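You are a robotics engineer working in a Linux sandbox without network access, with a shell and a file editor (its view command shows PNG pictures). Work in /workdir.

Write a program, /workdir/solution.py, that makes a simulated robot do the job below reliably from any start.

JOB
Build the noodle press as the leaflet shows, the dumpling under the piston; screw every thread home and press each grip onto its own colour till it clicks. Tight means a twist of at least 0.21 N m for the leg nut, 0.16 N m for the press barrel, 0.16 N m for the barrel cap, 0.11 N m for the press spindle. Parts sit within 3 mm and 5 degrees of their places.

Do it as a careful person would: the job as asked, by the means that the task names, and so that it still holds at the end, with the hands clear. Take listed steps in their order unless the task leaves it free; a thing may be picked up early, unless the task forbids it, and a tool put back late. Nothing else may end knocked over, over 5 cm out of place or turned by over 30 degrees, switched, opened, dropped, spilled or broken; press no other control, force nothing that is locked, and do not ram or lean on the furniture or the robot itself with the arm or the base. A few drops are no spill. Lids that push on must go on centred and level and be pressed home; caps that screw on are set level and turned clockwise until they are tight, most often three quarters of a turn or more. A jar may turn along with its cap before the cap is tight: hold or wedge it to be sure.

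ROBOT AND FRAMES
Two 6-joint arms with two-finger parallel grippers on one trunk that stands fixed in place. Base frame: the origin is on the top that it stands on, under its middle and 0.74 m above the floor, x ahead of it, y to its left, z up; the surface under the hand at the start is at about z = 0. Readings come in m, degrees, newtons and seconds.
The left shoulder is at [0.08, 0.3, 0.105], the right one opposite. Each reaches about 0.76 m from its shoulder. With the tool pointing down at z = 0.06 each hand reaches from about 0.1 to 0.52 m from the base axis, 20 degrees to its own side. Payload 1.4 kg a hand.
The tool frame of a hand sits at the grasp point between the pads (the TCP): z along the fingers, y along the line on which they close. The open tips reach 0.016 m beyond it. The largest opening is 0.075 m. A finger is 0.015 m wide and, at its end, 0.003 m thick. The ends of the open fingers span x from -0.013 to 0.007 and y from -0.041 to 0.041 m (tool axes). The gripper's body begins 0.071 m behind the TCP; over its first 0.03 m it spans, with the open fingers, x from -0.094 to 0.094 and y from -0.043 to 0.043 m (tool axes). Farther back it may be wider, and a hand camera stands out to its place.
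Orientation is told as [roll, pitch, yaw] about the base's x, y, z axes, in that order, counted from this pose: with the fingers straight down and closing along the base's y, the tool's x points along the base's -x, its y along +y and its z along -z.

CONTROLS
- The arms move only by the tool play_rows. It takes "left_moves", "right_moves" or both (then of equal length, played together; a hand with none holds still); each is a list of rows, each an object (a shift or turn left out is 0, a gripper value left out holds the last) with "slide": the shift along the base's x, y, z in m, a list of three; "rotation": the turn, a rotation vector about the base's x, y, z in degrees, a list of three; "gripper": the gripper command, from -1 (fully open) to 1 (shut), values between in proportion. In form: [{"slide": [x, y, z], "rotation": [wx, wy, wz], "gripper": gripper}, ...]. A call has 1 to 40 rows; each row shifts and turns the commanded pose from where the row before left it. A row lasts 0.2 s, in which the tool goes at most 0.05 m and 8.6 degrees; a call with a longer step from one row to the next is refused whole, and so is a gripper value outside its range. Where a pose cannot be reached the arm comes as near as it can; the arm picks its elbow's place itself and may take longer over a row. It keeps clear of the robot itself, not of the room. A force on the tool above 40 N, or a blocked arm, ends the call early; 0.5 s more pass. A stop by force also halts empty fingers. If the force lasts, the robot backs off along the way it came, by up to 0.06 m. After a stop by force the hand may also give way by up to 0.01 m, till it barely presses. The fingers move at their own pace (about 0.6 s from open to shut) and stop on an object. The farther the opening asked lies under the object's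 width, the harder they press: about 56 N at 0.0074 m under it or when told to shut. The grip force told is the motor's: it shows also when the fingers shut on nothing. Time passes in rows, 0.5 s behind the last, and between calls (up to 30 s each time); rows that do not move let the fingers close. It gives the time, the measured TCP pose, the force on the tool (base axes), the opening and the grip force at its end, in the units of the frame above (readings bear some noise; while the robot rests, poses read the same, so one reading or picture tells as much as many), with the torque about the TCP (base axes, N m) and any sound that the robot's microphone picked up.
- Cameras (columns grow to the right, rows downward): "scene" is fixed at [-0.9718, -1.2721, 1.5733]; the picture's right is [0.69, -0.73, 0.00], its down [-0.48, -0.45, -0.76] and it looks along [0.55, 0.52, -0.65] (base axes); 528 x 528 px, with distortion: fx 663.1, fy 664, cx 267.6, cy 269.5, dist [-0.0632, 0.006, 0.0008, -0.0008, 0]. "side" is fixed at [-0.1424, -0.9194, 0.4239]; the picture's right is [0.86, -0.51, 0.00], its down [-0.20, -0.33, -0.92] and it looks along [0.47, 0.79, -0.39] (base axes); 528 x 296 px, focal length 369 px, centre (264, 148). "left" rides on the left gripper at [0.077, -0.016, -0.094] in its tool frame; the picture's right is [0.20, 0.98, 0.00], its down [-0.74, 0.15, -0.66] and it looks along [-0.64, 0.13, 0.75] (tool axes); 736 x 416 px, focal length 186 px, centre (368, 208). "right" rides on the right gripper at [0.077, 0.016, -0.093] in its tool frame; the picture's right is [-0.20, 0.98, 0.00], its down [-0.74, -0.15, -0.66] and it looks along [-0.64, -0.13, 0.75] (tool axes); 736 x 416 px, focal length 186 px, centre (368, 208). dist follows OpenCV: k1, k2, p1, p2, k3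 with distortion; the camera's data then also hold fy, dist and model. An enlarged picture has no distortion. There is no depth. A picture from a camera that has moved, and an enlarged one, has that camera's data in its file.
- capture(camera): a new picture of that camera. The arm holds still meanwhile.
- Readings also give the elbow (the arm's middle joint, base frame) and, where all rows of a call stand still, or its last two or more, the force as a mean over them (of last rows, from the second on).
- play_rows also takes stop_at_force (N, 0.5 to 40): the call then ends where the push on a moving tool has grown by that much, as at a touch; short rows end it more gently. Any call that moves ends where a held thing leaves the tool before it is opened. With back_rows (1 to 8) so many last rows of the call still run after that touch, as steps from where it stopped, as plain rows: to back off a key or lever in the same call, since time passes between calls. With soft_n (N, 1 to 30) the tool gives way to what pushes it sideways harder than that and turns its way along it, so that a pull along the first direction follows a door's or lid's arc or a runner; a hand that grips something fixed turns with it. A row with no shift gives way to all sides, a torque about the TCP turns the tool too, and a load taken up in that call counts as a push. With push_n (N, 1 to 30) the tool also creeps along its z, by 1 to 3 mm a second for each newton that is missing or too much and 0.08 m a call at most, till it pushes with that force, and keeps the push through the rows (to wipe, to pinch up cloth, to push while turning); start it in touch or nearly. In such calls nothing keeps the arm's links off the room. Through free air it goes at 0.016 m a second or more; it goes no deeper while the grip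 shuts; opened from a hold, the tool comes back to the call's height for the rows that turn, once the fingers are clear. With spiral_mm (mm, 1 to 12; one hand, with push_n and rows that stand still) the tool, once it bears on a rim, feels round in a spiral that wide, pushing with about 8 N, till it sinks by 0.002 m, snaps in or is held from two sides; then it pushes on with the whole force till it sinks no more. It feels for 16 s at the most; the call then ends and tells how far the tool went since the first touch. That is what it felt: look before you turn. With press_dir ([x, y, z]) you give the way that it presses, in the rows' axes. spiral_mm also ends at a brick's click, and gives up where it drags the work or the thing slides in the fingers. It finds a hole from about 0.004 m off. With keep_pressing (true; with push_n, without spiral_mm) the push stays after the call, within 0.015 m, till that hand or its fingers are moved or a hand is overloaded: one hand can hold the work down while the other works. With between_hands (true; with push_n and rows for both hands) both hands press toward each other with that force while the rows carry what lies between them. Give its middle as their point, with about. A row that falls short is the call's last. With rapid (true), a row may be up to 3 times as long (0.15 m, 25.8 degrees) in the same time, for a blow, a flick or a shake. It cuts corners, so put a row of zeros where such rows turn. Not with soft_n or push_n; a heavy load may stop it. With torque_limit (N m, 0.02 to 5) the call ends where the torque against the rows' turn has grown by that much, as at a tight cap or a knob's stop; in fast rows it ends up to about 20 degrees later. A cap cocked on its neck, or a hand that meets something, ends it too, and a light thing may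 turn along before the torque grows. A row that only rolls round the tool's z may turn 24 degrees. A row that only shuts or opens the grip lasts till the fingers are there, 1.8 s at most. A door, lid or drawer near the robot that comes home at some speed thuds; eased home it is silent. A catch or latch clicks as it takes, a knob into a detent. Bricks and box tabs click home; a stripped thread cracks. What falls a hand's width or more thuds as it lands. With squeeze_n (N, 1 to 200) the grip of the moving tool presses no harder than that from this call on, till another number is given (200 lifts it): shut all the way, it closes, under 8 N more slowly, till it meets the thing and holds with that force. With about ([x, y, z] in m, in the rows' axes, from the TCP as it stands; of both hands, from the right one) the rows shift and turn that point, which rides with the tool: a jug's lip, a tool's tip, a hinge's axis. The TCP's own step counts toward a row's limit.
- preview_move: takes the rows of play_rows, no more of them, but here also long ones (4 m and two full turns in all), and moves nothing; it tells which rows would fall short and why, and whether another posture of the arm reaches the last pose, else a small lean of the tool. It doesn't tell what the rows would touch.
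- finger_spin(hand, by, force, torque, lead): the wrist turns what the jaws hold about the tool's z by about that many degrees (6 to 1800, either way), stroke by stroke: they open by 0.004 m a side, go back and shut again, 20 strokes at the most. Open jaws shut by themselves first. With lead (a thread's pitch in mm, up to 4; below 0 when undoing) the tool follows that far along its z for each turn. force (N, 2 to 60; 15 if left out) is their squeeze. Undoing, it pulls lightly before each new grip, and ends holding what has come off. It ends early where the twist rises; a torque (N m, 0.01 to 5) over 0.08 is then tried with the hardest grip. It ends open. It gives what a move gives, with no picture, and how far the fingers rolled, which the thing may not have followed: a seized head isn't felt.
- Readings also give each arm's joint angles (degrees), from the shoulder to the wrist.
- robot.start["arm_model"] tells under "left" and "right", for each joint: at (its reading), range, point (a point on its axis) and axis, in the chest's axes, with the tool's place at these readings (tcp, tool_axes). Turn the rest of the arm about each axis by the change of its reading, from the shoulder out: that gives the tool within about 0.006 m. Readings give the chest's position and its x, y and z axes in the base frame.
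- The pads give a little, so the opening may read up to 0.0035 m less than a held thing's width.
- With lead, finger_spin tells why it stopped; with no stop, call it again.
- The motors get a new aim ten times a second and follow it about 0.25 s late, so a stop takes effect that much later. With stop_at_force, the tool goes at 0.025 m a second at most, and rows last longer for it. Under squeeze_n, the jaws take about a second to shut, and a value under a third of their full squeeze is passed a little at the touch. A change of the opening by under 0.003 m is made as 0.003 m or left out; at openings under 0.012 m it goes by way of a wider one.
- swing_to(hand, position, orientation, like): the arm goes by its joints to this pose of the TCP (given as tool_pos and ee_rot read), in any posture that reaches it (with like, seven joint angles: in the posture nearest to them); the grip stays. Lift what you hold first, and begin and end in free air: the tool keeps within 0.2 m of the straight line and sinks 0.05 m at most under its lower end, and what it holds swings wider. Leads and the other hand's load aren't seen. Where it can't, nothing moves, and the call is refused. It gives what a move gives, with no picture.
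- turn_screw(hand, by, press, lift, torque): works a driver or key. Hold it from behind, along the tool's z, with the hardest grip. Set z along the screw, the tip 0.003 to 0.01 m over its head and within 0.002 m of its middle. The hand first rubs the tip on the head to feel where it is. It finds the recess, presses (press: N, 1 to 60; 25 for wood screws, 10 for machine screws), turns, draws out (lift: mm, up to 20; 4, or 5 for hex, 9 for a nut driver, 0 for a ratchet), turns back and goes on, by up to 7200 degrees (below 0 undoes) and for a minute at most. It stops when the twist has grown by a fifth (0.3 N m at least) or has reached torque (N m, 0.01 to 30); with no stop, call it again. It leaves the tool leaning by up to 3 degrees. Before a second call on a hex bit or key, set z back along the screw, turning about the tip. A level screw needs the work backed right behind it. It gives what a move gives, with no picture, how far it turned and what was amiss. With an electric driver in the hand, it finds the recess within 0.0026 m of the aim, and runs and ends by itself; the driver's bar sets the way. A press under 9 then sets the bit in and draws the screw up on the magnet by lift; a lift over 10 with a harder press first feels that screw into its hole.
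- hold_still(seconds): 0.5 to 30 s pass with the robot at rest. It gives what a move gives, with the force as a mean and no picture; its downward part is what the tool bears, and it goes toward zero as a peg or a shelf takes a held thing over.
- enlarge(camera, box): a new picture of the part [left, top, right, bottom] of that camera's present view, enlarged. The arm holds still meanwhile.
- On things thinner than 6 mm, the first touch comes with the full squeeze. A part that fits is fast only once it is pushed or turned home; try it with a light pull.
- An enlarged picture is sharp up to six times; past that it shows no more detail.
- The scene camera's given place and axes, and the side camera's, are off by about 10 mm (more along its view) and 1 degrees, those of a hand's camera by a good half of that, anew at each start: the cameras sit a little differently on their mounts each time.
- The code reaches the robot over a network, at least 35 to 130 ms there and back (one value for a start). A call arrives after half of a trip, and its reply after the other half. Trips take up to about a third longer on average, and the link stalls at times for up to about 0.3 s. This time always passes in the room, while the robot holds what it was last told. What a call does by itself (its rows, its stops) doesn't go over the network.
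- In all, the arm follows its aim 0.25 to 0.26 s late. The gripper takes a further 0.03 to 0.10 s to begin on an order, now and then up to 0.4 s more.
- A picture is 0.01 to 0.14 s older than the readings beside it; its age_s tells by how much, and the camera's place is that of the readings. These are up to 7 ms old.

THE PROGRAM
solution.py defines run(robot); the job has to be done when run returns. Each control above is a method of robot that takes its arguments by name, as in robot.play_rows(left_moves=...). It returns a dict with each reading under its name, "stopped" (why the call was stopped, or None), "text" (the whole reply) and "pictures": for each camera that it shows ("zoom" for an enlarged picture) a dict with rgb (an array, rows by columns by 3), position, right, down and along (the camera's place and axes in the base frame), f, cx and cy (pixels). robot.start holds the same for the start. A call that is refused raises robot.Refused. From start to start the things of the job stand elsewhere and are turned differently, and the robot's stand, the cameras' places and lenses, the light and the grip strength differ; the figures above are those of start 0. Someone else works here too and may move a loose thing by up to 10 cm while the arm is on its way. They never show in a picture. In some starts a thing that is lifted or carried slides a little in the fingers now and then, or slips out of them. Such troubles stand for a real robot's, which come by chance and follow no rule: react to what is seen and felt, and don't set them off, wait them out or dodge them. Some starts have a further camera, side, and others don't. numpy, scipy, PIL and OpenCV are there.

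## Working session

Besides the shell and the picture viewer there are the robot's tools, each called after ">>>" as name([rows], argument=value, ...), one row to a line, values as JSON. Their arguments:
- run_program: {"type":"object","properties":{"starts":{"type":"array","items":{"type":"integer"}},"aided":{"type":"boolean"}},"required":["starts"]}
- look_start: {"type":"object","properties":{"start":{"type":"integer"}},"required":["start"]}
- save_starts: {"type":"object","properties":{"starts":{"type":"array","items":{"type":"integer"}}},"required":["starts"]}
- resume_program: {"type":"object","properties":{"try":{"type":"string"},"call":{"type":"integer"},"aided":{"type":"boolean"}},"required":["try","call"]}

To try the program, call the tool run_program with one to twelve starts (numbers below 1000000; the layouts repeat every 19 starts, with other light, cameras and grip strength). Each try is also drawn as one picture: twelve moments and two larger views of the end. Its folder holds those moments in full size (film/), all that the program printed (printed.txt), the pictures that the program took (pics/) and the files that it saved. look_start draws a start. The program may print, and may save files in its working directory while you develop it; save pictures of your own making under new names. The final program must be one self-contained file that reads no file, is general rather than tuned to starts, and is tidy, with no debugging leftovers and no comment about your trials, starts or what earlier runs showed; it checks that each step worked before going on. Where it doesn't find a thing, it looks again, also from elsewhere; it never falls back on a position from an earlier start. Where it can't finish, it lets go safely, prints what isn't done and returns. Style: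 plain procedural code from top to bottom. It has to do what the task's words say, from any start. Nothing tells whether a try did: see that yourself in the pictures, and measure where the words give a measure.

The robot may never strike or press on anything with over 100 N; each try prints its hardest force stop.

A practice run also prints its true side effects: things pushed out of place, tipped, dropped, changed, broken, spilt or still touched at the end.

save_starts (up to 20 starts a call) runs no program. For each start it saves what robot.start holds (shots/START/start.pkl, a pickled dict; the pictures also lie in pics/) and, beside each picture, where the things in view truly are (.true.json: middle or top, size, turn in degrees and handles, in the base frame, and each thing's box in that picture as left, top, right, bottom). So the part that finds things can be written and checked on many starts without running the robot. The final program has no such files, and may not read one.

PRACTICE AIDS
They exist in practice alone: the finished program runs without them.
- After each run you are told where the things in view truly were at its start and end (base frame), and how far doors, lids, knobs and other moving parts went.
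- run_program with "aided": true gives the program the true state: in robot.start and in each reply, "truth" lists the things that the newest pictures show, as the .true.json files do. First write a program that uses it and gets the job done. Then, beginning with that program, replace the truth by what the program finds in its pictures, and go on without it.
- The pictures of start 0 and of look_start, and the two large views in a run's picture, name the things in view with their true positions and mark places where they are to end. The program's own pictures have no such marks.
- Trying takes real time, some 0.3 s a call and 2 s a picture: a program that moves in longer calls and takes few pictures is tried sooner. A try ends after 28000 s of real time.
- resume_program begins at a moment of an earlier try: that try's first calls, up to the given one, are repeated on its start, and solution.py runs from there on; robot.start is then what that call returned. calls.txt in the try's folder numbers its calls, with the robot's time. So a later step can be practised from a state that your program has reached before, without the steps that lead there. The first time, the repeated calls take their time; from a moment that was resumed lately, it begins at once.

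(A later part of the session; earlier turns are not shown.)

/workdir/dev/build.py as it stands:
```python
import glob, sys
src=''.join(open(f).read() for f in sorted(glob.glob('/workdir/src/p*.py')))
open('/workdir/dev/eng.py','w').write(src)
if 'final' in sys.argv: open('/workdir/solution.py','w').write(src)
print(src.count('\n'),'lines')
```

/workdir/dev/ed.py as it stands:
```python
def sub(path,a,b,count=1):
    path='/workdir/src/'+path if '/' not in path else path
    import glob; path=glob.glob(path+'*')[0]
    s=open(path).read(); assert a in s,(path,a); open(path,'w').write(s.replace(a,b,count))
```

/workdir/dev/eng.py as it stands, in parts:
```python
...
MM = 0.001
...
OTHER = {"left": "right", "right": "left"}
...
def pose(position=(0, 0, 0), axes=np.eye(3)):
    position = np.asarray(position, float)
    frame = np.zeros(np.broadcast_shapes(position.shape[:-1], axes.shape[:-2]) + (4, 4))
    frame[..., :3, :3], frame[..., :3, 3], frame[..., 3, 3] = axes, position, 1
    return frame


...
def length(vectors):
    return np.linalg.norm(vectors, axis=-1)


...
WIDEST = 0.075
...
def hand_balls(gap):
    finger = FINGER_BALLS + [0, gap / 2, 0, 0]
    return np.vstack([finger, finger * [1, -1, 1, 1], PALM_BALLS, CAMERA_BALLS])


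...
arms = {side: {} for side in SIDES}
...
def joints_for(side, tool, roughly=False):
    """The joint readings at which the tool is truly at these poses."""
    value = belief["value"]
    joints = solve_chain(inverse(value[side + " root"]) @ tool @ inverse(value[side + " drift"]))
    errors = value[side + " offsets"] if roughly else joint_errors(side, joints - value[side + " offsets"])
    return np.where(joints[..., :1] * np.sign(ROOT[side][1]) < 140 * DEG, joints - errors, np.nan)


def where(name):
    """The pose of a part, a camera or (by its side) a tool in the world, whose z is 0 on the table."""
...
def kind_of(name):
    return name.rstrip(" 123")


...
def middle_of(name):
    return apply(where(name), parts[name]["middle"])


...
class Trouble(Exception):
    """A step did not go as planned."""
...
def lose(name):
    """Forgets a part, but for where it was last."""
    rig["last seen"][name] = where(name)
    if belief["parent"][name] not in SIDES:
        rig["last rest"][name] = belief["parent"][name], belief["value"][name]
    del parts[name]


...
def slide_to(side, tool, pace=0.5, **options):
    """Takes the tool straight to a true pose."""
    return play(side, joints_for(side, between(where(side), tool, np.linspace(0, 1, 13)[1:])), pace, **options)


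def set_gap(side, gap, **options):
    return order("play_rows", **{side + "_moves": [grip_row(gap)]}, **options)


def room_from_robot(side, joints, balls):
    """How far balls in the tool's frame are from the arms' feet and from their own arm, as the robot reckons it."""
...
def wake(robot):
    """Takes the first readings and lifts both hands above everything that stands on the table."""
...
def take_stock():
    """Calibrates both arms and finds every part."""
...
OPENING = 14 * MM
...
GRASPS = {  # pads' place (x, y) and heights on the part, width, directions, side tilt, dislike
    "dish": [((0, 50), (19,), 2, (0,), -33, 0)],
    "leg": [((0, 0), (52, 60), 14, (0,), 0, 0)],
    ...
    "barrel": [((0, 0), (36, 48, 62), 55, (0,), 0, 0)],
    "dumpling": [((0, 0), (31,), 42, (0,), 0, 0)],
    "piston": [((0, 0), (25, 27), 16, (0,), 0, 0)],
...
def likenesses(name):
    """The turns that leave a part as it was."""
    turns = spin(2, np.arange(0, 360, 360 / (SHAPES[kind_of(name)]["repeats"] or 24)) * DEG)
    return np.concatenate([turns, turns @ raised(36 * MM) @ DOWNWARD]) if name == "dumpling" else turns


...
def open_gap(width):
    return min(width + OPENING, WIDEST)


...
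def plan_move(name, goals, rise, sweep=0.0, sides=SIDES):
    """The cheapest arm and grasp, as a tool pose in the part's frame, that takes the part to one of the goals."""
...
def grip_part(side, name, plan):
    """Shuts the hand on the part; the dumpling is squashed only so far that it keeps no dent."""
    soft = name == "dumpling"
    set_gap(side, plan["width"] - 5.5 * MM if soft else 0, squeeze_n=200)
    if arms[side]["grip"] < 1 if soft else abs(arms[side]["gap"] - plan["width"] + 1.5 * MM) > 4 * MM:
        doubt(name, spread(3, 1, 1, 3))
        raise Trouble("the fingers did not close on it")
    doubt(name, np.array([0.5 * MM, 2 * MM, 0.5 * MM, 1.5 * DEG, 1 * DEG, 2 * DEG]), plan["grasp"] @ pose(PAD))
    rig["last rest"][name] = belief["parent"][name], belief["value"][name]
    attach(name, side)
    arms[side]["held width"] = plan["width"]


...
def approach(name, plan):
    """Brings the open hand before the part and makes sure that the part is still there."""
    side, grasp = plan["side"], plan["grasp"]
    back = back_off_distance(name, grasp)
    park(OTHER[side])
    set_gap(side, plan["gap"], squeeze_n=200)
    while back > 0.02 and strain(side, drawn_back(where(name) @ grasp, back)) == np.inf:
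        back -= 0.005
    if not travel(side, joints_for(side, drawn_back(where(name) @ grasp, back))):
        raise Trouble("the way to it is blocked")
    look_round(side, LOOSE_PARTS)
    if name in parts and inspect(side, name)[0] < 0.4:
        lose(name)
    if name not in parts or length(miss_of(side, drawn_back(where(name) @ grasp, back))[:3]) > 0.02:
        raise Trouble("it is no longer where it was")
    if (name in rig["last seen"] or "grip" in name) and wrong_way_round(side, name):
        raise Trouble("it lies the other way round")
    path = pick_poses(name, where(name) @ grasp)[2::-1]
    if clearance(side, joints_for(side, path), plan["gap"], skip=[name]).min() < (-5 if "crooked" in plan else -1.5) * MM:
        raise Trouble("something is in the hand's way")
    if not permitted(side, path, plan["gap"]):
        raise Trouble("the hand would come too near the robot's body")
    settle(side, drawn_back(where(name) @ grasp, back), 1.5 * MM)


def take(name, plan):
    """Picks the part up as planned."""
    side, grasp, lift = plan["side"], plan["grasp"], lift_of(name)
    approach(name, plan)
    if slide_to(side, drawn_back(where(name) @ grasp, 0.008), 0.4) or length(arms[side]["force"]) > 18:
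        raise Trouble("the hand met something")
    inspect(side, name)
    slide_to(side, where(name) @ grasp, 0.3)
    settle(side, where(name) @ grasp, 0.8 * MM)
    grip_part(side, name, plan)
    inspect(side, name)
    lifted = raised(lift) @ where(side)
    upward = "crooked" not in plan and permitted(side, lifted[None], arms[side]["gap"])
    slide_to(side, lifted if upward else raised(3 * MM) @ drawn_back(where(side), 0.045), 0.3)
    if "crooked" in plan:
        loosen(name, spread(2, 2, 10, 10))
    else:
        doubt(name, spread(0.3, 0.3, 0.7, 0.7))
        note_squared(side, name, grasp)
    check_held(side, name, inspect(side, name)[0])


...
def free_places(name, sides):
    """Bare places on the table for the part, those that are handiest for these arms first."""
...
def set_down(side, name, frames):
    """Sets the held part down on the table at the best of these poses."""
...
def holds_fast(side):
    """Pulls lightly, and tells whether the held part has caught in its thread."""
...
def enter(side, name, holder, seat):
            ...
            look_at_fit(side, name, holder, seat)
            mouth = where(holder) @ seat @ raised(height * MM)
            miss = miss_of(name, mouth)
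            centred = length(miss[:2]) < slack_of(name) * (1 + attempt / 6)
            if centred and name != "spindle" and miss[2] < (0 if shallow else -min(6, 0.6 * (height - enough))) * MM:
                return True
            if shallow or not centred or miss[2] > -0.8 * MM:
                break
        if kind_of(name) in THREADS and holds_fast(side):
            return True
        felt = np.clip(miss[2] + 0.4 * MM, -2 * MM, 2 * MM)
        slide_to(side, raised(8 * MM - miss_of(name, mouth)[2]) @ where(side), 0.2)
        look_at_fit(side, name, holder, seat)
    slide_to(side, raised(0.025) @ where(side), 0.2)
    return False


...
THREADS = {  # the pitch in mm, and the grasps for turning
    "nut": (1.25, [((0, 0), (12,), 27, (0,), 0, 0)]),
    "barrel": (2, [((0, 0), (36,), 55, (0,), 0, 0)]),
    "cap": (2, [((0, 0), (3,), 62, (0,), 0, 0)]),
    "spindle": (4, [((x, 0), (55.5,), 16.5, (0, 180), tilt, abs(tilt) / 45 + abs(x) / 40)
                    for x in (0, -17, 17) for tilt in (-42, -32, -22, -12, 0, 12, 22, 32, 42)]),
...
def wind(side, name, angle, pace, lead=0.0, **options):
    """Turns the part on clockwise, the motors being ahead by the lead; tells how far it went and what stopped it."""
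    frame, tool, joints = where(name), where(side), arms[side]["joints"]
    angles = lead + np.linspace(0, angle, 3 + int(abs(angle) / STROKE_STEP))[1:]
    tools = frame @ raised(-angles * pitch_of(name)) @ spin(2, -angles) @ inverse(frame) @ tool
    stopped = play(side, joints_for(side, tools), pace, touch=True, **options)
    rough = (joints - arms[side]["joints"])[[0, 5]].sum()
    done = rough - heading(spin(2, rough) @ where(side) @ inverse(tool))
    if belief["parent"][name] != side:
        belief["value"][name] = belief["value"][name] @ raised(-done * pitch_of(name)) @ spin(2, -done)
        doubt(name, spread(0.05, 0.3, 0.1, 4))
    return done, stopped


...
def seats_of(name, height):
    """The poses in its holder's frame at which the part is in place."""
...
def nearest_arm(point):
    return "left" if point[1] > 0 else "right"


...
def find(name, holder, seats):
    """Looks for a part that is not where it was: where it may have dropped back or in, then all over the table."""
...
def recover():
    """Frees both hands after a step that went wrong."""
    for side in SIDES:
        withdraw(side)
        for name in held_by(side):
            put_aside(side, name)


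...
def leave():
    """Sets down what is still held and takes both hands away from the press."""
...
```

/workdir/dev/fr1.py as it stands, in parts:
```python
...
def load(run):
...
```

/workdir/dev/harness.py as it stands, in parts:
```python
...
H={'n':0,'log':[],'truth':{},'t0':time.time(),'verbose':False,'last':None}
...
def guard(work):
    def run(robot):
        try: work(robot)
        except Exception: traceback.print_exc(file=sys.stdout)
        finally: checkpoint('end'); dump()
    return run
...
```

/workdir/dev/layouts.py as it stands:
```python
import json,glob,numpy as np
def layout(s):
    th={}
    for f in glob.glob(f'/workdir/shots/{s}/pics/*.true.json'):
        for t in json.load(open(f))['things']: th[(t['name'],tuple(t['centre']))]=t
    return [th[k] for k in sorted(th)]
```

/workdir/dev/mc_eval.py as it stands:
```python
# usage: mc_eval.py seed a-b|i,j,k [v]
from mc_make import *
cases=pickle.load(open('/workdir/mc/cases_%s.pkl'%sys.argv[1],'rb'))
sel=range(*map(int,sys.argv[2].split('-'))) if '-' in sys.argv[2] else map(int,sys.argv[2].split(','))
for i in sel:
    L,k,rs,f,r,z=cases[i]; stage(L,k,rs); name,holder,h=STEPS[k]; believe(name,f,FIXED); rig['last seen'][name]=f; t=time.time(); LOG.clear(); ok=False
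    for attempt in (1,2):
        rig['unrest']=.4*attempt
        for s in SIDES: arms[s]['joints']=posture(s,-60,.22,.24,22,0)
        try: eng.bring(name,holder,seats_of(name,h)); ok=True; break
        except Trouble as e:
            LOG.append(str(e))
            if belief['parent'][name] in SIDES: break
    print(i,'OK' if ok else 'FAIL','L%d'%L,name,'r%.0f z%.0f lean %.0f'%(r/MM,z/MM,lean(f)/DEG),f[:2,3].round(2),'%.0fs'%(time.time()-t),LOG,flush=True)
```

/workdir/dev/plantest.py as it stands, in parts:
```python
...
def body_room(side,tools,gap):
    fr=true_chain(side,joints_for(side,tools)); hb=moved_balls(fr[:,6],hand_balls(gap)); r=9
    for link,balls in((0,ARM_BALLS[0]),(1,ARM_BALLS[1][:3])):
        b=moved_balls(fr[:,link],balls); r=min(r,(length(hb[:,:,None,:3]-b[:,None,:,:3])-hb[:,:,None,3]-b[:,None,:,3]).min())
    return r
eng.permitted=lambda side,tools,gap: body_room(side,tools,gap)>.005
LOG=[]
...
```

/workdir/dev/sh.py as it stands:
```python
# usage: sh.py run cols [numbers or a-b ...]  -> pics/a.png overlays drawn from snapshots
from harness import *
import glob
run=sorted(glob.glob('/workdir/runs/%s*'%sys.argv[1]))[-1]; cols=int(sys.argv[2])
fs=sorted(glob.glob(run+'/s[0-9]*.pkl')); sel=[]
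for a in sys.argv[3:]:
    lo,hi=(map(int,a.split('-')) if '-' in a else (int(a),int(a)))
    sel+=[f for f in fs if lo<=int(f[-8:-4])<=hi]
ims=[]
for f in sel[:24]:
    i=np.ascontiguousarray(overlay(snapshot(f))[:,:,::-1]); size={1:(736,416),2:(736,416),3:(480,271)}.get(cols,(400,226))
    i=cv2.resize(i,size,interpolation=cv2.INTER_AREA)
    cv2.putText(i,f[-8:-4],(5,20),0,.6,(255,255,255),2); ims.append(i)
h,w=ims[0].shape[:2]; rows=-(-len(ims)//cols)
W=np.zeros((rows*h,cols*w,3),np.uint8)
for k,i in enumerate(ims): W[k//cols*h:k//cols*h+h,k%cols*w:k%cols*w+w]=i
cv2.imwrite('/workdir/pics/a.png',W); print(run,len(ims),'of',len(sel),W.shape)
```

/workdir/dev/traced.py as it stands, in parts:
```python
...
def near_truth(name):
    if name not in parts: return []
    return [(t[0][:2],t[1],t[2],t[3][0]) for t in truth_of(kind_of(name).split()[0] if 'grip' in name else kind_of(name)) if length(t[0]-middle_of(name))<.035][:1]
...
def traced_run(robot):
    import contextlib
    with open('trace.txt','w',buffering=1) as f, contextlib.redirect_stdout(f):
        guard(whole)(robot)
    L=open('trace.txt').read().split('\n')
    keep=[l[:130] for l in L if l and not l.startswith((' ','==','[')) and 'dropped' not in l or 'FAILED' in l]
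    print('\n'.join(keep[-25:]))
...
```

```bash
cd /workdir && PYTHONPATH=dev python - <<'E'
from ed import sub
sub('p7','"dish": [((0, 50), (19,), 2, (0,), -33, 0)]','"dish": [((0, 48.5), (19,), 4, (0,), -33, 0)]')
sub('p7','"dumpling": [((0, 0), (31,), 42, (0,), 0, 0)]','"dumpling": [((0, 0), (22, 31), 42, (0,), 0, -0.3)]')
sub('p7','return min(width + OPENING, WIDEST)','return np.clip(width + OPENING, 24 * MM, WIDEST)')
sub('p7','plan["gap"], skip=[name]).min()','plan["gap"], skip=[name, OTHER[side]]).min()')
sub('p7','''    slide_to(side, where(name) @ grasp, 0.3)
    settle''','''    slide_to(side, where(name) @ grasp, 0.2)
    settle''')
sub('p7','''    """Shuts the hand on the part; the dumpling is squashed only so far that it keeps no dent."""
    soft = name == "dumpling"
    set_gap(side, plan["width"] - 5.5 * MM if soft else 0, squeeze_n=200)
''','''    """Shuts the hand on the part; the dumpling is squashed gently, and only so far that it keeps no dent."""
    soft = name == "dumpling"
    for gap in plan["width"] + np.array([5, 1.5, -2, -5.5]) * MM if soft else (0,):
        set_gap(side, gap, squeeze_n=200)
''')
sub('p8','if kind_of(name) in THREADS and holds_fast(side):','if shallow and length(miss[:2]) < 4 * MM and holds_fast(side):')
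sub('p9','''    rough = (joints''','''    if arms[side]["gap"] < 10 * MM:
        lose(name)
        raise Trouble("the fingers did not close on it")
    rough = (joints''')
sub('/workdir/dev/plantest.py','eng.permitted=lambda side,tools,gap: body_room(side,tools,gap)>.005','eng.permitted=lambda side,tools,gap: room_from_robot(side,joints_for(side,tools),hand_balls(gap)).min()>0')
E
python dev/build.py; grep -n "permitted\|body_room\|taken from" dev/mc_eval.py dev/mc_make.py; cd dev; (time timeout 560 python plantest.py plain 9,0,2,3,4 > /tmp/pt_a.txt 2>&1 &) ; time timeout 560 python plantest.py plain 7,12,14,16,10 > /tmp/pt_b.txt 2>&1; sleep 5; cat /tmp/pt_a.txt /tmp/pt_b.txt
```

```text
2644 lines
9 barrel None OK [0.41 0.26] gap 173 1s ['l c0.6/0.2 t8', 'down 0', 'r c0.9/0.5 t15']
missing green grip
9 green grip None OK [0.3 0.6] gap 193 1s ['l c0.3/0.3 t38', 'down 0', 'r c0.4/0.2 t45']
0 dumpling None OK [0.48 0.15] gap 51 1s ['l c0.3/-0.1 t8', 'down 0', 'r c1.1/1.1 t23']
missing green grip
missing green grip
3 red grip None OK [ 0.63 -0.5 ] gap 46 4s ['r c3.6/1.0 t45', 'down 90', 'r c0.7/0.1 t30']
missing green grip
3 green grip None OK [0.3 0.6] gap 193 1s ['l c0.3/0.2 t38', 'down 0', 'r c0.5/0.2 t45']
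4 barrel None OK [0.56 0.19] gap 42 0s ['l c1.6/0.4 t23', 'down 0', 'r c0.9/0.5 t15']
4 dumpling None OK [0.55 0.29] gap 189 1s ['l c0.7/-0.0 t15', 'down 0', 'r c1.1/1.0 t23']
4 red grip None OK [ 0.52 -0.52] gap 62 1s ['r c2.0/0.8 t15', 'down 99', 'r c0.6/0.3 t15']
missing green grip
4 green grip None OK [0.3 0.6] gap 193 1s ['l c0.4/0.3 t30', 'down 0', 'r c0.3/0.2 t45']
7 red grip None OK [ 0.18 -0.22] gap 56 1s ['r c1.7/1.5 t15', 'down 90', 'l c1.3/0.1 t30']
missing green grip
12 barrel None OK [0.59 0.14] gap 40 0s ['l c2.1/0.5 t30', 'down 0', 'r c0.9/0.5 t15']
missing green grip
14 red grip None OK [ 0.26 -0.2 ] gap 131 1s ['r c1.8/1.2 t37', 'down 0', 'l c0.6/0.4 t45']
missing green grip
16 barrel None OK [0.65 0.05] gap 51 1s ['l c3.7/0.8 t45', 'down 0', 'r c0.9/0.5 t15']
missing green grip
16 green grip None OK [0.3 0.6] gap 193 0s ['l c0.3/0.2 t38', 'down 0', 'r c0.4/0.2 t45']
missing nut 3
10 red grip None OK [ 0.56 -0.01] gap 66 4s ['r c3.1/1.2 t30', 'down 99', 'l c0.9/0.3 t15']
real	0m19.021s
user	0m19.631s
sys	0m0.436s

real	0m27.297s
user	0m28.023s
sys	0m0.760s
```

```bash
cd /workdir/dev; (timeout 560 python plantest.py plain 1,5,6,8,11 > /tmp/pt_a.txt 2>&1 &) ; timeout 560 python plantest.py plain 13,15,17,18 > /tmp/pt_b.txt 2>&1; sleep 8; cat /tmp/pt_a.txt /tmp/pt_b.txt | grep -v missing; cat mc_eval.py | head -40
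```

```text
5 dish None OK [0.41 0.27] gap 33 0s ['l c0.5/0.3 t33', 'down 0', 'r c0.9/0.4 t33']
5 barrel None OK [0.59 0.18] gap 90 0s ['l c2.0/0.4 t23', 'down 0', 'r c0.8/0.5 t15']
5 red grip None OK [ 0.14 -0.14] gap 32 2s ['r c1.2/0.9 t0', 'down 90', 'r c1.8/0.1 t30']
5 green grip None OK [0.3 0.6] gap 193 1s ['l c0.3/0.2 t38', 'down 0', 'r c0.4/0.2 t45']
6 leg 3 None OK [ 0.48 -0.11] gap 0 0s ['r c1.1/0.3 t15', 'down 0', 'l c0.6/0.3 t8']
8 red grip None OK [ 0.52 -0.21] gap 17 1s ['r c2.0/0.8 t15', 'down 90', 'r c0.7/0.1 t30']
11 green grip None OK [0.3 0.6] gap 193 1s ['l c0.3/0.3 t38', 'down 0', 'r c0.4/0.2 t45']
13 nut 3 None OK [ 0.46 -0.22] gap 60 0s ['r c0.6/0.3 t8', 'down 0', 'l c1.4/1.1 t23']
15 red grip None OK [ 0.34 -0.19] gap 117 1s ['r c1.6/1.2 t15', 'down 81', 'l c0.8/0.3 t15']
17 red grip None OK [ 0.32 -0.71] gap 97 1s ['r c2.0/0.8 t15', 'down 90', 'r c0.7/0.1 t30']
17 green grip None OK [0.3 0.6] gap 193 0s ['l c0.3/0.2 t38', 'down 0', 'r c0.4/0.2 t45']
# usage: mc_eval.py seed a-b|i,j,k [v]
from mc_make import *
cases=pickle.load(open('/workdir/mc/cases_%s.pkl'%sys.argv[1],'rb'))
sel=range(*map(int,sys.argv[2].split('-'))) if '-' in sys.argv[2] else map(int,sys.argv[2].split(','))
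for i in sel:
    L,k,rs,f,r,z=cases[i]; stage(L,k,rs); name,holder,h=STEPS[k]; believe(name,f,FIXED); rig['last seen'][name]=f; t=time.time(); LOG.clear(); ok=False
    for attempt in (1,2):
        rig['unrest']=.4*attempt
        for s in SIDES: arms[s]['joints']=posture(s,-60,.22,.24,22,0)
        try: eng.bring(name,holder,seats_of(name,h)); ok=True; break
        except Trouble as e:
            LOG.append(str(e))
            if belief['parent'][name] in SIDES: break
    print(i,'OK' if ok else 'FAIL','L%d'%L,name,'r%.0f z%.0f lean %.0f'%(r/MM,z/MM,lean(f)/DEG),f[:2,3].round(2),'%.0fs'%(time.time()-t),LOG,flush=True)
```

```bash
cd /workdir && cat > dev/exp_dump.py <<'E'
import sys; sys.path.insert(0,'/workdir/dev')
from traced import *
import contextlib
_sg=eng.set_gap
def sg(side,gap,**o):
    r=_sg(side,gap,**o); print('    gap asked %.1f got %.1f force %.1f'%(gap/MM,arms[side]['gap']/MM,arms[side]['grip']),r['stopped']); return r
def work(robot):
    H['last']=robot.start; H['truth']=robot.start.get('truth',[]); H['show']=1
    wake(robot); eng.take_stock(); eng.set_gap=sg
    for k in range(8):
        try:
            eng.GRASPS['dumpling']=[((0,0),(31 if k%4<3 else 22,),42,(0,),0,0)]
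            if 'dumpling' not in parts: eng.find('dumpling','base',seats_of('dumpling',3))
            side=nearest_arm(middle_of('dumpling'))
            frames=np.concatenate([pose(p)@likenesses('nut') for p in free_places('dumpling',[side])[:6:2]])
            plan=plan_move('dumpling',frames,.02); eng.take('dumpling',plan); eng.set_down(plan['side'],'dumpling',frames)
            print('ok',near_truth('dumpling'))
        except Trouble as e:
            print('trouble',e); eng.recover()
    eng.leave()
def run(robot):
    with open('trace.txt','w',buffering=1) as f, contextlib.redirect_stdout(f): guard(work)(robot)
E
cp dev/exp_dump.py solution.py; cd dev; (nohup python mc_eval.py 1 0-320 > /tmp/mc1.txt 2>&1 &)
```

```text
(no output)
```

>>> run_program(starts=[10], aided=true)

```text
start 10: the program ran to its end; ended at 155 s after 159 calls; force stops 0; side effects: np dough broken; picture: runs/078_start10/film.png
truly, at the start (base frame, m): press base middle [0.337, 0.294, 0.018], turned -94.0 degrees; noodle dish middle [0.32, 0.724, 0.014], turned -78.0 degrees; press leg middle [0.444, 0.122, 0.054], turned -92.0 degrees; press leg middle [0.442, 0.072, 0.054], turned -92.0 degrees; press leg middle [0.44, 0.022, 0.054], turned -92.0 degrees; press top plate middle [0.264, 0.514, 0.009], turned -75.0 degrees; noodle die middle [0.235, 0.09, 0.008], turned 77.0 degrees; rice dumpling middle [0.425, 0.45, 0.018], turned 50.0 degrees; press piston middle [0.308, -0.237, 0.015], turned -94.0 degrees; leg nut middle [0.471, -0.103, 0.007], turned -20.0 degrees; leg nut middle [0.336, -0.137, 0.007], turned 100.0 degrees; press barrel middle [0.452, 0.749, 0.039], turned 156.0 degrees; barrel cap middle [0.299, -0.06, 0.014], turned 97.0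 degrees; press spindle middle [0.438, -0.038, 0.046], turned -2.0 degrees; red spindle grip middle [0.552, -0.008, 0.011], turned 152.0 degrees; green spindle grip middle [0.124, 0.006, 0.011], turned 46.0 degrees
truly, at the end (base frame, m): press base middle [0.337, 0.294, 0.018], turned -94.0 degrees; noodle dish middle [0.32, 0.724, 0.014], turned -78.0 degrees; press leg middle [0.444, 0.122, 0.054], turned -92.0 degrees; press leg middle [0.442, 0.072, 0.054], turned -92.0 degrees; press leg middle [0.44, 0.022, 0.054], turned -92.0 degrees; press top plate middle [0.264, 0.514, 0.009], turned -75.0 degrees; noodle die middle [0.235, 0.09, 0.008], turned 77.0 degrees; rice dumpling middle [0.071, 0.536, 0.018], turned 126.0 degrees; press piston middle [0.308, -0.237, 0.015], turned -94.0 degrees; leg nut middle [0.471, -0.103, 0.007], turned -20.0 degrees; leg nut middle [0.336, -0.137, 0.007], turned 100.0 degrees; leg nut middle [0.221, -0.131, 0.007], turned 137.0 degrees; press barrel middle [0.452, 0.749, 0.039], turned 156.0 degrees; barrel cap middle [0.299, -0.06, 0.014], turned 97.0 degrees; press spindle middle [0.438, -0.038, 0.046], turned -2.0 degrees; red spindle grip middle [0.552, -0.008, 0.011], turned 152.0 degrees
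```

```bash
cd /workdir && cut -c1-200 runs/078*/trace.txt | head -80; ls runs/078*/ | grep -v "^s0" | head; cat runs/078*/printed.txt | tail
```

```text
  gauge [-5.63 -7.36  0.8 ] median 1.2 missing: []
== [109] stock  sim 105 real 95 (waiting 76)
[109 t105] take dumpling left cost 0.24 placing 0.16 tilt 8 [ 0.414  0.45  -0.001]
    gap asked 56.0 got 56.0 force 0.1 None
    gap asked 47.0 got 47.0 force 0.1 None
    gap asked 43.5 got 44.0 force 0.1 None
   [121] stopped in row 1 (left hand): the held thing left the tool; the commanded pose is now the measured one
    gap asked 40.0 got 38.2 force 1.6 stopped in row 1 (left hand): the held thing left the tool; the commanded pose is now the measured one
   [122] stopped in row 1 (left hand): the held thing left the tool; the commanded pose is now the measured one
    gap asked 36.5 got 36.0 force 3.7 stopped in row 1 (left hand): the held thing left the tool; the commanded pose is now the measured one
[125 t123] set down dumpling
   [131 t133] lowered [ 2.   1.6 -0.9 -0.2  0.3] F[ 1 -2  7] T0.05 g36.0 [([0.072, 0.528], 126.0, 0, 0.0)]
    gap asked 46.5 got 47.0 force 0.2 None
ok [([0.072, 0.528], 126.0, 0, 0.0)]
[134 t135] take dumpling left cost 0.12 placing 0.07 tilt 0 [0.059 0.523 0.   ]
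    gap asked 56.0 got 56.0 force 0.0 None
    gap asked 47.0 got 47.0 force 0.0 None
    gap asked 43.5 got 44.0 force 0.1 None
   [146] stopped in row 1 (left hand): the held thing left the tool; the commanded pose is now the measured one
    gap asked 40.0 got 39.5 force 0.1 stopped in row 1 (left hand): the held thing left the tool; the commanded pose is now the measured one
   [147] stopped in row 1 (left hand): the held thing left the tool; the commanded pose is now the measured one
    gap asked 36.5 got 34.4 force 5.1 stopped in row 1 (left hand): the held thing left the tool; the commanded pose is now the measured one
   [149] TROUBLE in order: it slipped out of the hand
trouble it slipped out of the hand
[149 t146] find dumpling
   [152 t150] looked from elsewhere dumpling 0.59 [([0.071, 0.536], 126.0, 0, 0.0)]
[159 t155] found dumpling [ 0.057  0.532 -0.005] lean 3 [([0.071, 0.536], 126.0, 0, 0.0)]
Traceback (most recent call last):
  File "/workdir/dev/harness.py", line 58, in run
    try: work(robot)
         ~~~~^^^^^^^
  File "solution.py", line 16, in work
    plan=plan_move('dumpling',frames,.02); eng.take('dumpling',plan); eng.set_down(plan['side'],'dumpling',frames)
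                                           ~~~~~~~~^^^^^^^^^^^^^^^^^
  File "/workdir/dev/traced.py", line 9, in g
    x=before(*a,**k) if before else None
      ~~~~~~^^^^^^^^
  File "/workdir/dev/traced.py", line 17, in <lambda>
    wrap('take',lambda name,plan: print(now(),'take',name,plan['side'],'cost %.2f placing %.2f tilt %.0f'%(plan['cost'],plan['placing'],lean(plan['grasp']@DOWNWARD)/DEG),where(name)[:3,3].round(3)))
                                                          ~~~~^^^^^^^^
TypeError: 'NoneType' object is not subscriptable
== [159] end  sim 155 real 134 (waiting 109)
calls.txt
ck_109.pkl
ck_159.pkl
film
film.png
log.pkl
matches.txt
pics
printed.txt
solution.py
```

```bash
cd /workdir && python - <<'E'
import pickle,glob,numpy as np
L=pickle.load(open(glob.glob('/workdir/runs/078*/log.pkl')[0],'rb'))
for n,c,kw,d in L[116:]:
    if c=='play_rows':
        t=[x for x in d.get('truth',[]) if 'dump' in x['name']]
        print(n,'t%.1f'%d['t'],len(kw.get('left_moves',[])),'gap %.1f f %.1f'%(d['left_finger_gap']*1e3,d['left_finger_force']),d['left_wrist_force'],'z %.1f'%(d['left_tool_pos'][2]*1e3),d.get('heard'),(d['stopped'] or '')[-70:-40],[ (x['centre'],x.get('size')) for x in t])
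print([x for x in L[130][3]['truth'] if 'dump' in x['name']])
print(L[120][3]['text'][:1500])
E
grep -l "broken" runs/*/printed.txt runs/*/*.txt 2>/dev/null | head; cat runs/078*/calls.txt | sed -n 118,124p | cut -c1-200
```

```text
118 t117.0 4 gap 56.0 f 0.1 [-3.0, -1.3, 0.0] z 40.6 None  [([0.425, 0.45, 0.018], [0.042, 0.042, 0.036])]
119 t118.0 1 gap 47.0 f 0.1 [2.0, 1.6, 0.6] z 40.2 None  [([0.425, 0.45, 0.018], [0.042, 0.042, 0.036])]
120 t119.2 1 gap 44.0 f 0.1 [1.3, 0.9, 1.1] z 39.6 None  [([0.425, 0.45, 0.018], [0.042, 0.042, 0.036])]
121 t120.2 1 gap 38.2 f 1.6 [2.6, 1.7, 0.7] z 39.8 None e held thing left the tool; th [([0.425, 0.45, 0.018], [0.042, 0.042, 0.036])]
122 t121.4 1 gap 36.0 f 3.7 [1.4, 1.3, -0.3] z 39.8 None e held thing left the tool; th [([0.425, 0.45, 0.018], [0.042, 0.042, 0.036])]
124 t123.1 4 gap 36.0 f 4.1 [0.1, 0.0, -1.9] z 64.0 None  [([0.425, 0.45, 0.042], [0.042, 0.042, 0.036])]
126 t125.1 5 gap 36.0 f 3.7 [3.3, 1.6, 0.8] z 71.5 None  [([0.368, 0.501, 0.049], [0.042, 0.042, 0.036])]
127 t128.3 13 gap 36.0 f 3.9 [-0.9, -1.5, -0.8] z 64.0 None  [([0.074, 0.524, 0.041], [0.042, 0.042, 0.036])]
129 t129.9 4 gap 36.0 f 3.8 [-0.1, -0.5, 1.1] z 44.8 None  [([0.073, 0.527, 0.022], [0.042, 0.042, 0.036])]
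130 t131.2 4 gap 36.0 f 4.2 [-0.4, 2.1, 3.9] z 40.7 None  [([0.072, 0.528, 0.018], [0.042, 0.042, 0.036])]
131 t132.6 4 gap 36.0 f 3.7 [0.6, -2.1, 7.0] z 40.2 None  [([0.072, 0.528, 0.018], [0.042, 0.042, 0.036])]
132 t133.6 1 gap 47.0 f 0.2 [-0.5, -0.9, 0.6] z 39.0 None  [([0.072, 0.528, 0.018], [0.042, 0.042, 0.036])]
133 t134.9 4 gap 47.0 f 0.0 [0.4, -0.2, -0.8] z 79.8 None  [([0.072, 0.528, 0.018], [0.042, 0.042, 0.036])]
135 t136.2 1 gap 56.0 f 0.0 [0.0, 1.4, -1.4] z 80.1 None  [([0.072, 0.528, 0.018], [0.042, 0.042, 0.036])]
136 t137.4 3 gap 56.0 f 0.1 [-0.4, -2.7, -0.7] z 77.0 None  [([0.072, 0.528, 0.018], [0.042, 0.042, 0.036])]
139 t139.3 4 gap 56.0 f 0.1 [0.6, -0.7, 1.0] z 48.8 None  [([0.072, 0.528, 0.018], [0.042, 0.042, 0.036])]
141 t140.9 4 gap 56.0 f 0.1 [-0.7, -0.8, 1.5] z 40.5 None  [([0.072, 0.528, 0.018], [0.042, 0.042, 0.036])]
142 t141.8 2 gap 56.0 f 0.1 [0.1, 1.1, -1.3] z 41.4 None  [([0.072, 0.528, 0.018], [0.042, 0.042, 0.036])]
143 t142.8 2 gap 56.0 f 0.0 [-0.3, -0.4, 0.9] z 40.9 None  [([0.072, 0.528, 0.018], [0.042, 0.042, 0.036])]
144 t143.8 1 gap 47.0 f 0.0 [0.1, -0.3, -0.5] z 41.1 None  [([0.072, 0.528, 0.018], [0.042, 0.042, 0.036])]
145 t144.5 1 gap 44.0 f 0.1 [-0.7, 0.7, 0.7] z 40.2 None  [([0.072, 0.528, 0.018], [0.042, 0.042, 0.036])]
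146 t145.5 1 gap 39.5 f 0.1 [-0.7, 1.7, 0.1] z 40.0 None e held thing left the tool; th [([0.071, 0.53, 0.018], [0.042, 0.042, 0.036])]
147 t146.5 1 gap 34.4 f 5.1 [0.5, -2.7, -0.6] z 39.8 None e held thing left the tool; th [([0.071, 0.53, 0.018], [0.042, 0.042, 0.036])]
151 t150.5 5 gap 36.5 f 0.1 [0.0, -0.2, -1.3] z 154.7 None  [([0.071, 0.536, 0.018], [0.042, 0.042, 0.036])]
154 t152.6 5 gap 36.5 f 0.0 [-2.1, -2.2, -1.3] z 165.4 None  [([0.071, 0.536, 0.018], [0.042, 0.042, 0.036])]
158 t155.0 4 gap 36.5 f 0.0 [2.2, 0.9, 2.7] z 186.7 None  [([0.071, 0.536, 0.018], [0.042, 0.042, 0.036])]
[{'name': 'rice dumpling', 'centre': [0.072, 0.528, 0.018], 'size': [0.042, 0.042, 0.036], 'yaw': 126.0, 'tilt': 0, 'foot_top_z': [0.0, 0.036]}]
t: 120.2
left_tool_pos: [0.4253, 0.4525, 0.0398]
left_ee_rot: [2.7, -9.4, 10.9]
left_wrist_force: [2.6, 1.7, 0.7]
left_mean force: [-0.18, 0.13, 0.22]
left_ft_torque: [0.02, 0.02, 0.04]
left_finger_gap: 0.0382
left_finger_force: 1.6
left_joint angles: [-21.1, 29.7, 0.0, 85.6, 54.9, 90.9, -10.1]
left_elbow: [0.2009, 0.3542, 0.3338]
right_tool_pos: [0.1769, -0.4818, 0.2372]
right_ee_rot: [-0.6, -19.5, -59.3]
right_wrist_force: [0.1, -0.4, 0.1]
right_mean force: [0.22, -0.18, -0.19]
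right_ft_torque: [-0.01, -0.06, 0.02]
right_finger_gap: 0.075
right_finger_force: 0.0
right_joint angles: [-56.7, -14.4, 0.0, 90.4, 84.6, 91.5, 2.5]
right_elbow: [0.0349, -0.2621, 0.361]
left joints allow a turn about the tool's z of: [110.0, -130.0]
chest position: [0.0001, -0.0, 0.1049]
chest axes: [[1.0, 0.0, 0.0], [0.0, 1.0, 0.0], [0.0, 0.0, 1.0]]
stopped in row 1 (left hand): the held thing left the tool; the commanded pose is now the measured one
118 117.0 s play_rows
119 118.0 s play_rows
120 119.2 s play_rows
121 120.2 s play_rows
122 121.4 s play_rows
123 121.5 s enlarge
124 123.1 s play_rows
```

```bash
cd /workdir && cat > dev/exp_soft.py <<'E'
import numpy as np
def g(mm): return {"gripper": float(np.clip(1-2*mm/75,-1,1))}
def show(tag,r):
    t=[x for x in r.get('truth',[]) if 'dump' in x['name']]
    print(tag,'t%.2f gap %.1f f %.1f'%(r['t'],r['left_finger_gap']*1e3,r['left_finger_force']),'STOP' if r['stopped'] else '',t[0]['centre'] if t else '',t[0]['tilt'] if t else '')
def run(robot):
    V='VARIANT'
    def gap(mm,n=0,**o):
        show('ask %.1f'%mm,robot.play_rows(left_moves=[g(mm)],**o))
        for _ in range(n): show('   hold',robot.hold_still(seconds=.5))
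    if V=='A':
        for mm in (47,43.5,40,36.5): gap(mm,2,squeeze_n=200)
    if V=='B': gap(36.5,3,squeeze_n=200)
    if V=='C': gap(47,0); gap(0,4,squeeze_n=2.5)
    if V=='D': gap(46,0); gap(0,4,squeeze_n=1.5)
    if V=='E': gap(45,0); gap(38.5,4)
    show('lift',robot.play_rows(left_moves=[{'slide':[0,0,.003]}]*2))
    show('   hold',robot.hold_still(seconds=1))
    show('down',robot.play_rows(left_moves=[{'slide':[0,0,-.002]}]*2))
    gap(56,0,squeeze_n=200)
    robot.play_rows(left_moves=[{'slide':[0,0,.03]}]*2)
E
sed "s/VARIANT/A/" dev/exp_soft.py > solution.py
```

```text
(no output)
```

>>> resume_program(try="078_start10", call=118, aided=true)

```text
start 10: the program ran to its end; ended at 135 s after 17 calls; force stops 0; side effects: none; picture: runs/079_start10/film.png
truly, at the start (base frame, m): press base middle [0.337, 0.294, 0.018], turned -94.0 degrees; noodle dish middle [0.32, 0.724, 0.014], turned -78.0 degrees; press leg middle [0.444, 0.122, 0.054], turned -92.0 degrees; press leg middle [0.442, 0.072, 0.054], turned -92.0 degrees; press leg middle [0.44, 0.022, 0.054], turned -92.0 degrees; press top plate middle [0.264, 0.514, 0.009], turned -75.0 degrees; noodle die middle [0.235, 0.09, 0.008], turned 77.0 degrees; rice dumpling middle [0.425, 0.45, 0.018], turned 50.0 degrees; press piston middle [0.308, -0.237, 0.015], turned -94.0 degrees; leg nut middle [0.471, -0.103, 0.007], turned -20.0 degrees; leg nut middle [0.336, -0.137, 0.007], turned 100.0 degrees; press barrel middle [0.452, 0.749, 0.039], turned 156.0 degrees; barrel cap middle [0.299, -0.06, 0.014], turned 97.0 degrees; press spindle middle [0.438, -0.038, 0.046], turned -2.0 degrees; red spindle grip middle [0.552, -0.008, 0.011], turned 152.0 degrees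; green spindle grip middle [0.124, 0.006, 0.011], turned 46.0 degrees
truly, at the end (base frame, m): press base middle [0.337, 0.294, 0.018], turned -94.0 degrees; noodle dish middle [0.32, 0.724, 0.014], turned -78.0 degrees; press leg middle [0.444, 0.122, 0.054], turned -92.0 degrees; press leg middle [0.442, 0.072, 0.054], turned -92.0 degrees; press leg middle [0.44, 0.022, 0.054], turned -92.0 degrees; press top plate middle [0.264, 0.514, 0.009], turned -75.0 degrees; noodle die middle [0.235, 0.09, 0.008], turned 77.0 degrees; rice dumpling middle [0.422, 0.45, 0.018], turned 50.0 degrees; press piston middle [0.308, -0.237, 0.015], turned -94.0 degrees; leg nut middle [0.471, -0.103, 0.007], turned -20.0 degrees; leg nut middle [0.336, -0.137, 0.007], turned 100.0 degrees; leg nut middle [0.221, -0.131, 0.007], turned 137.0 degrees; press barrel middle [0.452, 0.749, 0.039], turned 156.0 degrees; barrel cap middle [0.299, -0.06, 0.014], turned 97.0 degrees; press spindle middle [0.438, -0.038, 0.046], turned -2.0 degrees; red spindle grip middle [0.552, -0.008, 0.011], turned 152.0 degrees
ask 47.0 t118.00 gap 47.0 f 0.1  [0.425, 0.45, 0.018] 0
   hold t119.00 gap 47.0 f 0.1  [0.425, 0.45, 0.018] 0
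   hold t120.10 gap 47.0 f 0.1  [0.425, 0.45, 0.018] 0
ask 43.5 t121.30 gap 44.0 f 0.1  [0.425, 0.45, 0.018] 0
   hold t122.40 gap 44.0 f 0.0  [0.425, 0.45, 0.018] 0
   hold t123.50 gap 44.0 f 0.2  [0.425, 0.45, 0.018] 0
ask 40.0 t124.30 gap 38.2 f 1.6 STOP [0.427, 0.45, 0.019] 0
   hold t125.40 gap 38.2 f 1.4  [0.427, 0.45, 0.019] 0
   hold t126.50 gap 38.2 f 2.3  [0.427, 0.45, 0.019] 0
ask 36.5 t127.70 gap 36.0 f 4.0 STOP [0.427, 0.45, 0.019] 0
   hold t128.80 gap 36.0 f 3.7  [0.427, 0.45, 0.019] 0
   hold t129.80 gap 36.0 f 4.4  [0.427, 0.45, 0.019] 0
lift t130.80 gap 36.0 f 4.2  [0.428, 0.451, 0.023] 1
   hold t132.30 gap 36.0 f 4.1  [0.428, 0.451, 0.023] 0
down t133.30 gap 36.0 f 4.0  [0.426, 0.45, 0.021] 0
ask 56.0 t134.30 gap 56.0 f 0.1  [0.422, 0.45, 0.018] 0
```

```bash
cd /workdir && cat > solution.py <<'E'
def run(robot):
    r=robot.start; print(r['t'],r['left_finger_gap'],r['left_finger_force'],[x['centre'] for x in r['truth'] if 'dump' in x['name']])
    robot.play_rows(left_moves=[{'gripper':-.6}]+[{'slide':[0,0,.02]}]*2)
E
```

```text
(no output)
```

>>> resume_program(try="078_start10", call=143, aided=true)

```text
start 10: the program ran to its end; ended at 144 s after 1 calls; force stops 0; side effects: none; picture: runs/080_start10/film.png
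truly, at the start (base frame, m): press base middle [0.337, 0.294, 0.018], turned -94.0 degrees; noodle dish middle [0.32, 0.724, 0.014], turned -78.0 degrees; press leg middle [0.444, 0.122, 0.054], turned -92.0 degrees; press leg middle [0.442, 0.072, 0.054], turned -92.0 degrees; press leg middle [0.44, 0.022, 0.054], turned -92.0 degrees; press top plate middle [0.264, 0.514, 0.009], turned -75.0 degrees; noodle die middle [0.235, 0.09, 0.008], turned 77.0 degrees; rice dumpling middle [0.425, 0.45, 0.018], turned 50.0 degrees; press piston middle [0.308, -0.237, 0.015], turned -94.0 degrees; leg nut middle [0.471, -0.103, 0.007], turned -20.0 degrees; leg nut middle [0.336, -0.137, 0.007], turned 100.0 degrees; press barrel middle [0.452, 0.749, 0.039], turned 156.0 degrees; barrel cap middle [0.299, -0.06, 0.014], turned 97.0 degrees; press spindle middle [0.438, -0.038, 0.046], turned -2.0 degrees; red spindle grip middle [0.552, -0.008, 0.011], turned 152.0 degrees; green spindle grip middle [0.124, 0.006, 0.011], turned 46.0 degrees
truly, at the end (base frame, m): press base middle [0.337, 0.294, 0.018], turned -94.0 degrees; noodle dish middle [0.32, 0.724, 0.014], turned -78.0 degrees; press leg middle [0.444, 0.122, 0.054], turned -92.0 degrees; press leg middle [0.442, 0.072, 0.054], turned -92.0 degrees; press leg middle [0.44, 0.022, 0.054], turned -92.0 degrees; press top plate middle [0.264, 0.514, 0.009], turned -75.0 degrees; noodle die middle [0.235, 0.09, 0.008], turned 77.0 degrees; rice dumpling middle [0.072, 0.528, 0.018], turned 126.0 degrees; press piston middle [0.308, -0.237, 0.015], turned -94.0 degrees; leg nut middle [0.471, -0.103, 0.007], turned -20.0 degrees; leg nut middle [0.336, -0.137, 0.007], turned 100.0 degrees; leg nut middle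 [0.221, -0.131, 0.007], turned 137.0 degrees; press barrel middle [0.452, 0.749, 0.039], turned 156.0 degrees; barrel cap middle [0.299, -0.06, 0.014], turned 97.0 degrees; press spindle middle [0.438, -0.038, 0.046], turned -2.0 degrees; red spindle grip middle [0.552, -0.008, 0.011], turned 152.0 degrees
142.8 0.056 0.0 [[0.072, 0.528, 0.018]]
```

```bash
cd /workdir && sed "s/VARIANT/C/" dev/exp_soft.py > solution.py; grep -ln "squeeze_n" runs/05*/solution.py | head; grep -h "squeeze" runs/05[0-3]*/solution.py | head
```

```text
runs/050_start1/solution.py
runs/051_start1/solution.py
runs/052_start1/solution.py
runs/053_start1/solution.py
            if trial%2==0: set_gap(side,.075,squeeze_n=200)
                set_gap(side,arms[side]['gap']+.012,squeeze_n=200)
    if v in 'ab': set_gap(side,.038,squeeze_n=200)
    elif v=='c': set_gap(side,0,squeeze_n=2)
    else: set_gap(side,0,squeeze_n=3.5)
    attach(name,side); parts[name]=SHAPES['squeezed dumpling']; arms[side]['held width']=.036
                for s in (2,1): set_gap(side,0,squeeze_n=s); order('hold_still',seconds=1); V['log'].append(gf(side)+' z%.0f'%(1000*(T()['centre'][2]-a['centre'][2])))
            set_gap(side,.055,**({} if v=='d' else {'squeeze_n':200})); V['log'].append(gf(side))
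    set_gap(side,.038,squeeze_n=200)
    attach(name,side); parts[name]=SHAPES['squeezed dumpling']; arms[side]['held width']=.036
```

>>> resume_program(try="078_start10", call=143, aided=true)

```text
start 10: the program ran to its end; ended at 155 s after 11 calls; force stops 0; side effects: none; picture: runs/081_start10/film.png
truly, at the start (base frame, m): press base middle [0.337, 0.294, 0.018], turned -94.0 degrees; noodle dish middle [0.32, 0.724, 0.014], turned -78.0 degrees; press leg middle [0.444, 0.122, 0.054], turned -92.0 degrees; press leg middle [0.442, 0.072, 0.054], turned -92.0 degrees; press leg middle [0.44, 0.022, 0.054], turned -92.0 degrees; press top plate middle [0.264, 0.514, 0.009], turned -75.0 degrees; noodle die middle [0.235, 0.09, 0.008], turned 77.0 degrees; rice dumpling middle [0.425, 0.45, 0.018], turned 50.0 degrees; press piston middle [0.308, -0.237, 0.015], turned -94.0 degrees; leg nut middle [0.471, -0.103, 0.007], turned -20.0 degrees; leg nut middle [0.336, -0.137, 0.007], turned 100.0 degrees; press barrel middle [0.452, 0.749, 0.039], turned 156.0 degrees; barrel cap middle [0.299, -0.06, 0.014], turned 97.0 degrees; press spindle middle [0.438, -0.038, 0.046], turned -2.0 degrees; red spindle grip middle [0.552, -0.008, 0.011], turned 152.0 degrees; green spindle grip middle [0.124, 0.006, 0.011], turned 46.0 degrees
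truly, at the end (base frame, m): press base middle [0.337, 0.294, 0.018], turned -94.0 degrees; noodle dish middle [0.32, 0.724, 0.014], turned -78.0 degrees; press leg middle [0.444, 0.122, 0.054], turned -92.0 degrees; press leg middle [0.442, 0.072, 0.054], turned -92.0 degrees; press leg middle [0.44, 0.022, 0.054], turned -92.0 degrees; press top plate middle [0.264, 0.514, 0.009], turned -75.0 degrees; noodle die middle [0.235, 0.09, 0.008], turned 77.0 degrees; rice dumpling middle [0.071, 0.532, 0.018], turned 126.0 degrees; press piston middle [0.308, -0.237, 0.015], turned -94.0 degrees; leg nut middle [0.471, -0.103, 0.007], turned -20.0 degrees; leg nut middle [0.336, -0.137, 0.007], turned 100.0 degrees; leg nut middle [0.221, -0.131, 0.007], turned 137.0 degrees; press barrel middle [0.452, 0.749, 0.039], turned 156.0 degrees; barrel cap middle [0.299, -0.06, 0.014], turned 97.0 degrees; press spindle middle [0.438, -0.038, 0.046], turned -2.0 degrees; red spindle grip middle [0.552, -0.008, 0.011], turned 152.0 degrees
ask 47.0 t143.80 gap 47.0 f 0.1  [0.072, 0.528, 0.018] 0
ask 0.0 t144.90 gap 37.6 f 6.3  [0.071, 0.529, 0.018] 0
   hold t146.00 gap 36.8 f 2.9  [0.071, 0.529, 0.018] 0
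   hold t147.00 gap 36.8 f 3.0  [0.071, 0.529, 0.018] 0
   hold t148.10 gap 36.8 f 3.7  [0.071, 0.529, 0.018] 0
   hold t149.10 gap 36.8 f 3.5  [0.071, 0.529, 0.018] 0
lift t150.10 gap 36.8 f 3.1  [0.071, 0.533, 0.023] 1
   hold t151.60 gap 36.8 f 2.8  [0.071, 0.533, 0.023] 1
down t152.60 gap 36.8 f 3.1  [0.071, 0.532, 0.022] 1
ask 56.0 t153.60 gap 55.8 f 0.1  [0.071, 0.532, 0.018] 0
```

```bash
cd /workdir && python - <<'E'
import pickle,glob,numpy as np
L=pickle.load(open(glob.glob('/workdir/runs/078*/log.pkl')[0],'rb'))
for n in (118,143): d=L[n-1][3]; print(d['left_tool_pos'],d['left_ee_rot'])
E
cat runs/078*/matches.txt | tail -14 | cut -c1-100; python dev/sh.py 078 3 117-148; wc -l /tmp/mc1.txt
```

```text
[0.4236, 0.4529, 0.0406] [2.6, -9.1, 11.2]
[0.0576, 0.5338, 0.0409] [2.4, -2.4, 85.5]
[112] base 0.88 plate 1.00 dish 0.79 dumpling 0.86 barrel 0.92 leaflet 0.97
[113] dumpling 0.93
[117] dumpling 0.97
[123] dumpling 0.98
[125] dumpling 1.00
[128] dumpling 0.93
[134] dumpling 0.85
[137] plate 0.89 dish 0.71 dumpling 0.87 barrel 0.86
[138] dumpling 0.89
[140] dumpling 0.97
[148] dumpling 0.98
[152] dumpling 0.59
[155] plate 0.87 base 0.96 barrel 0.86 leaflet 1.00
[159] dumpling 0.60
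/workdir/runs/078_start10 9 of 9 (813, 1440, 3)
286 /tmp/mc1.txt
```

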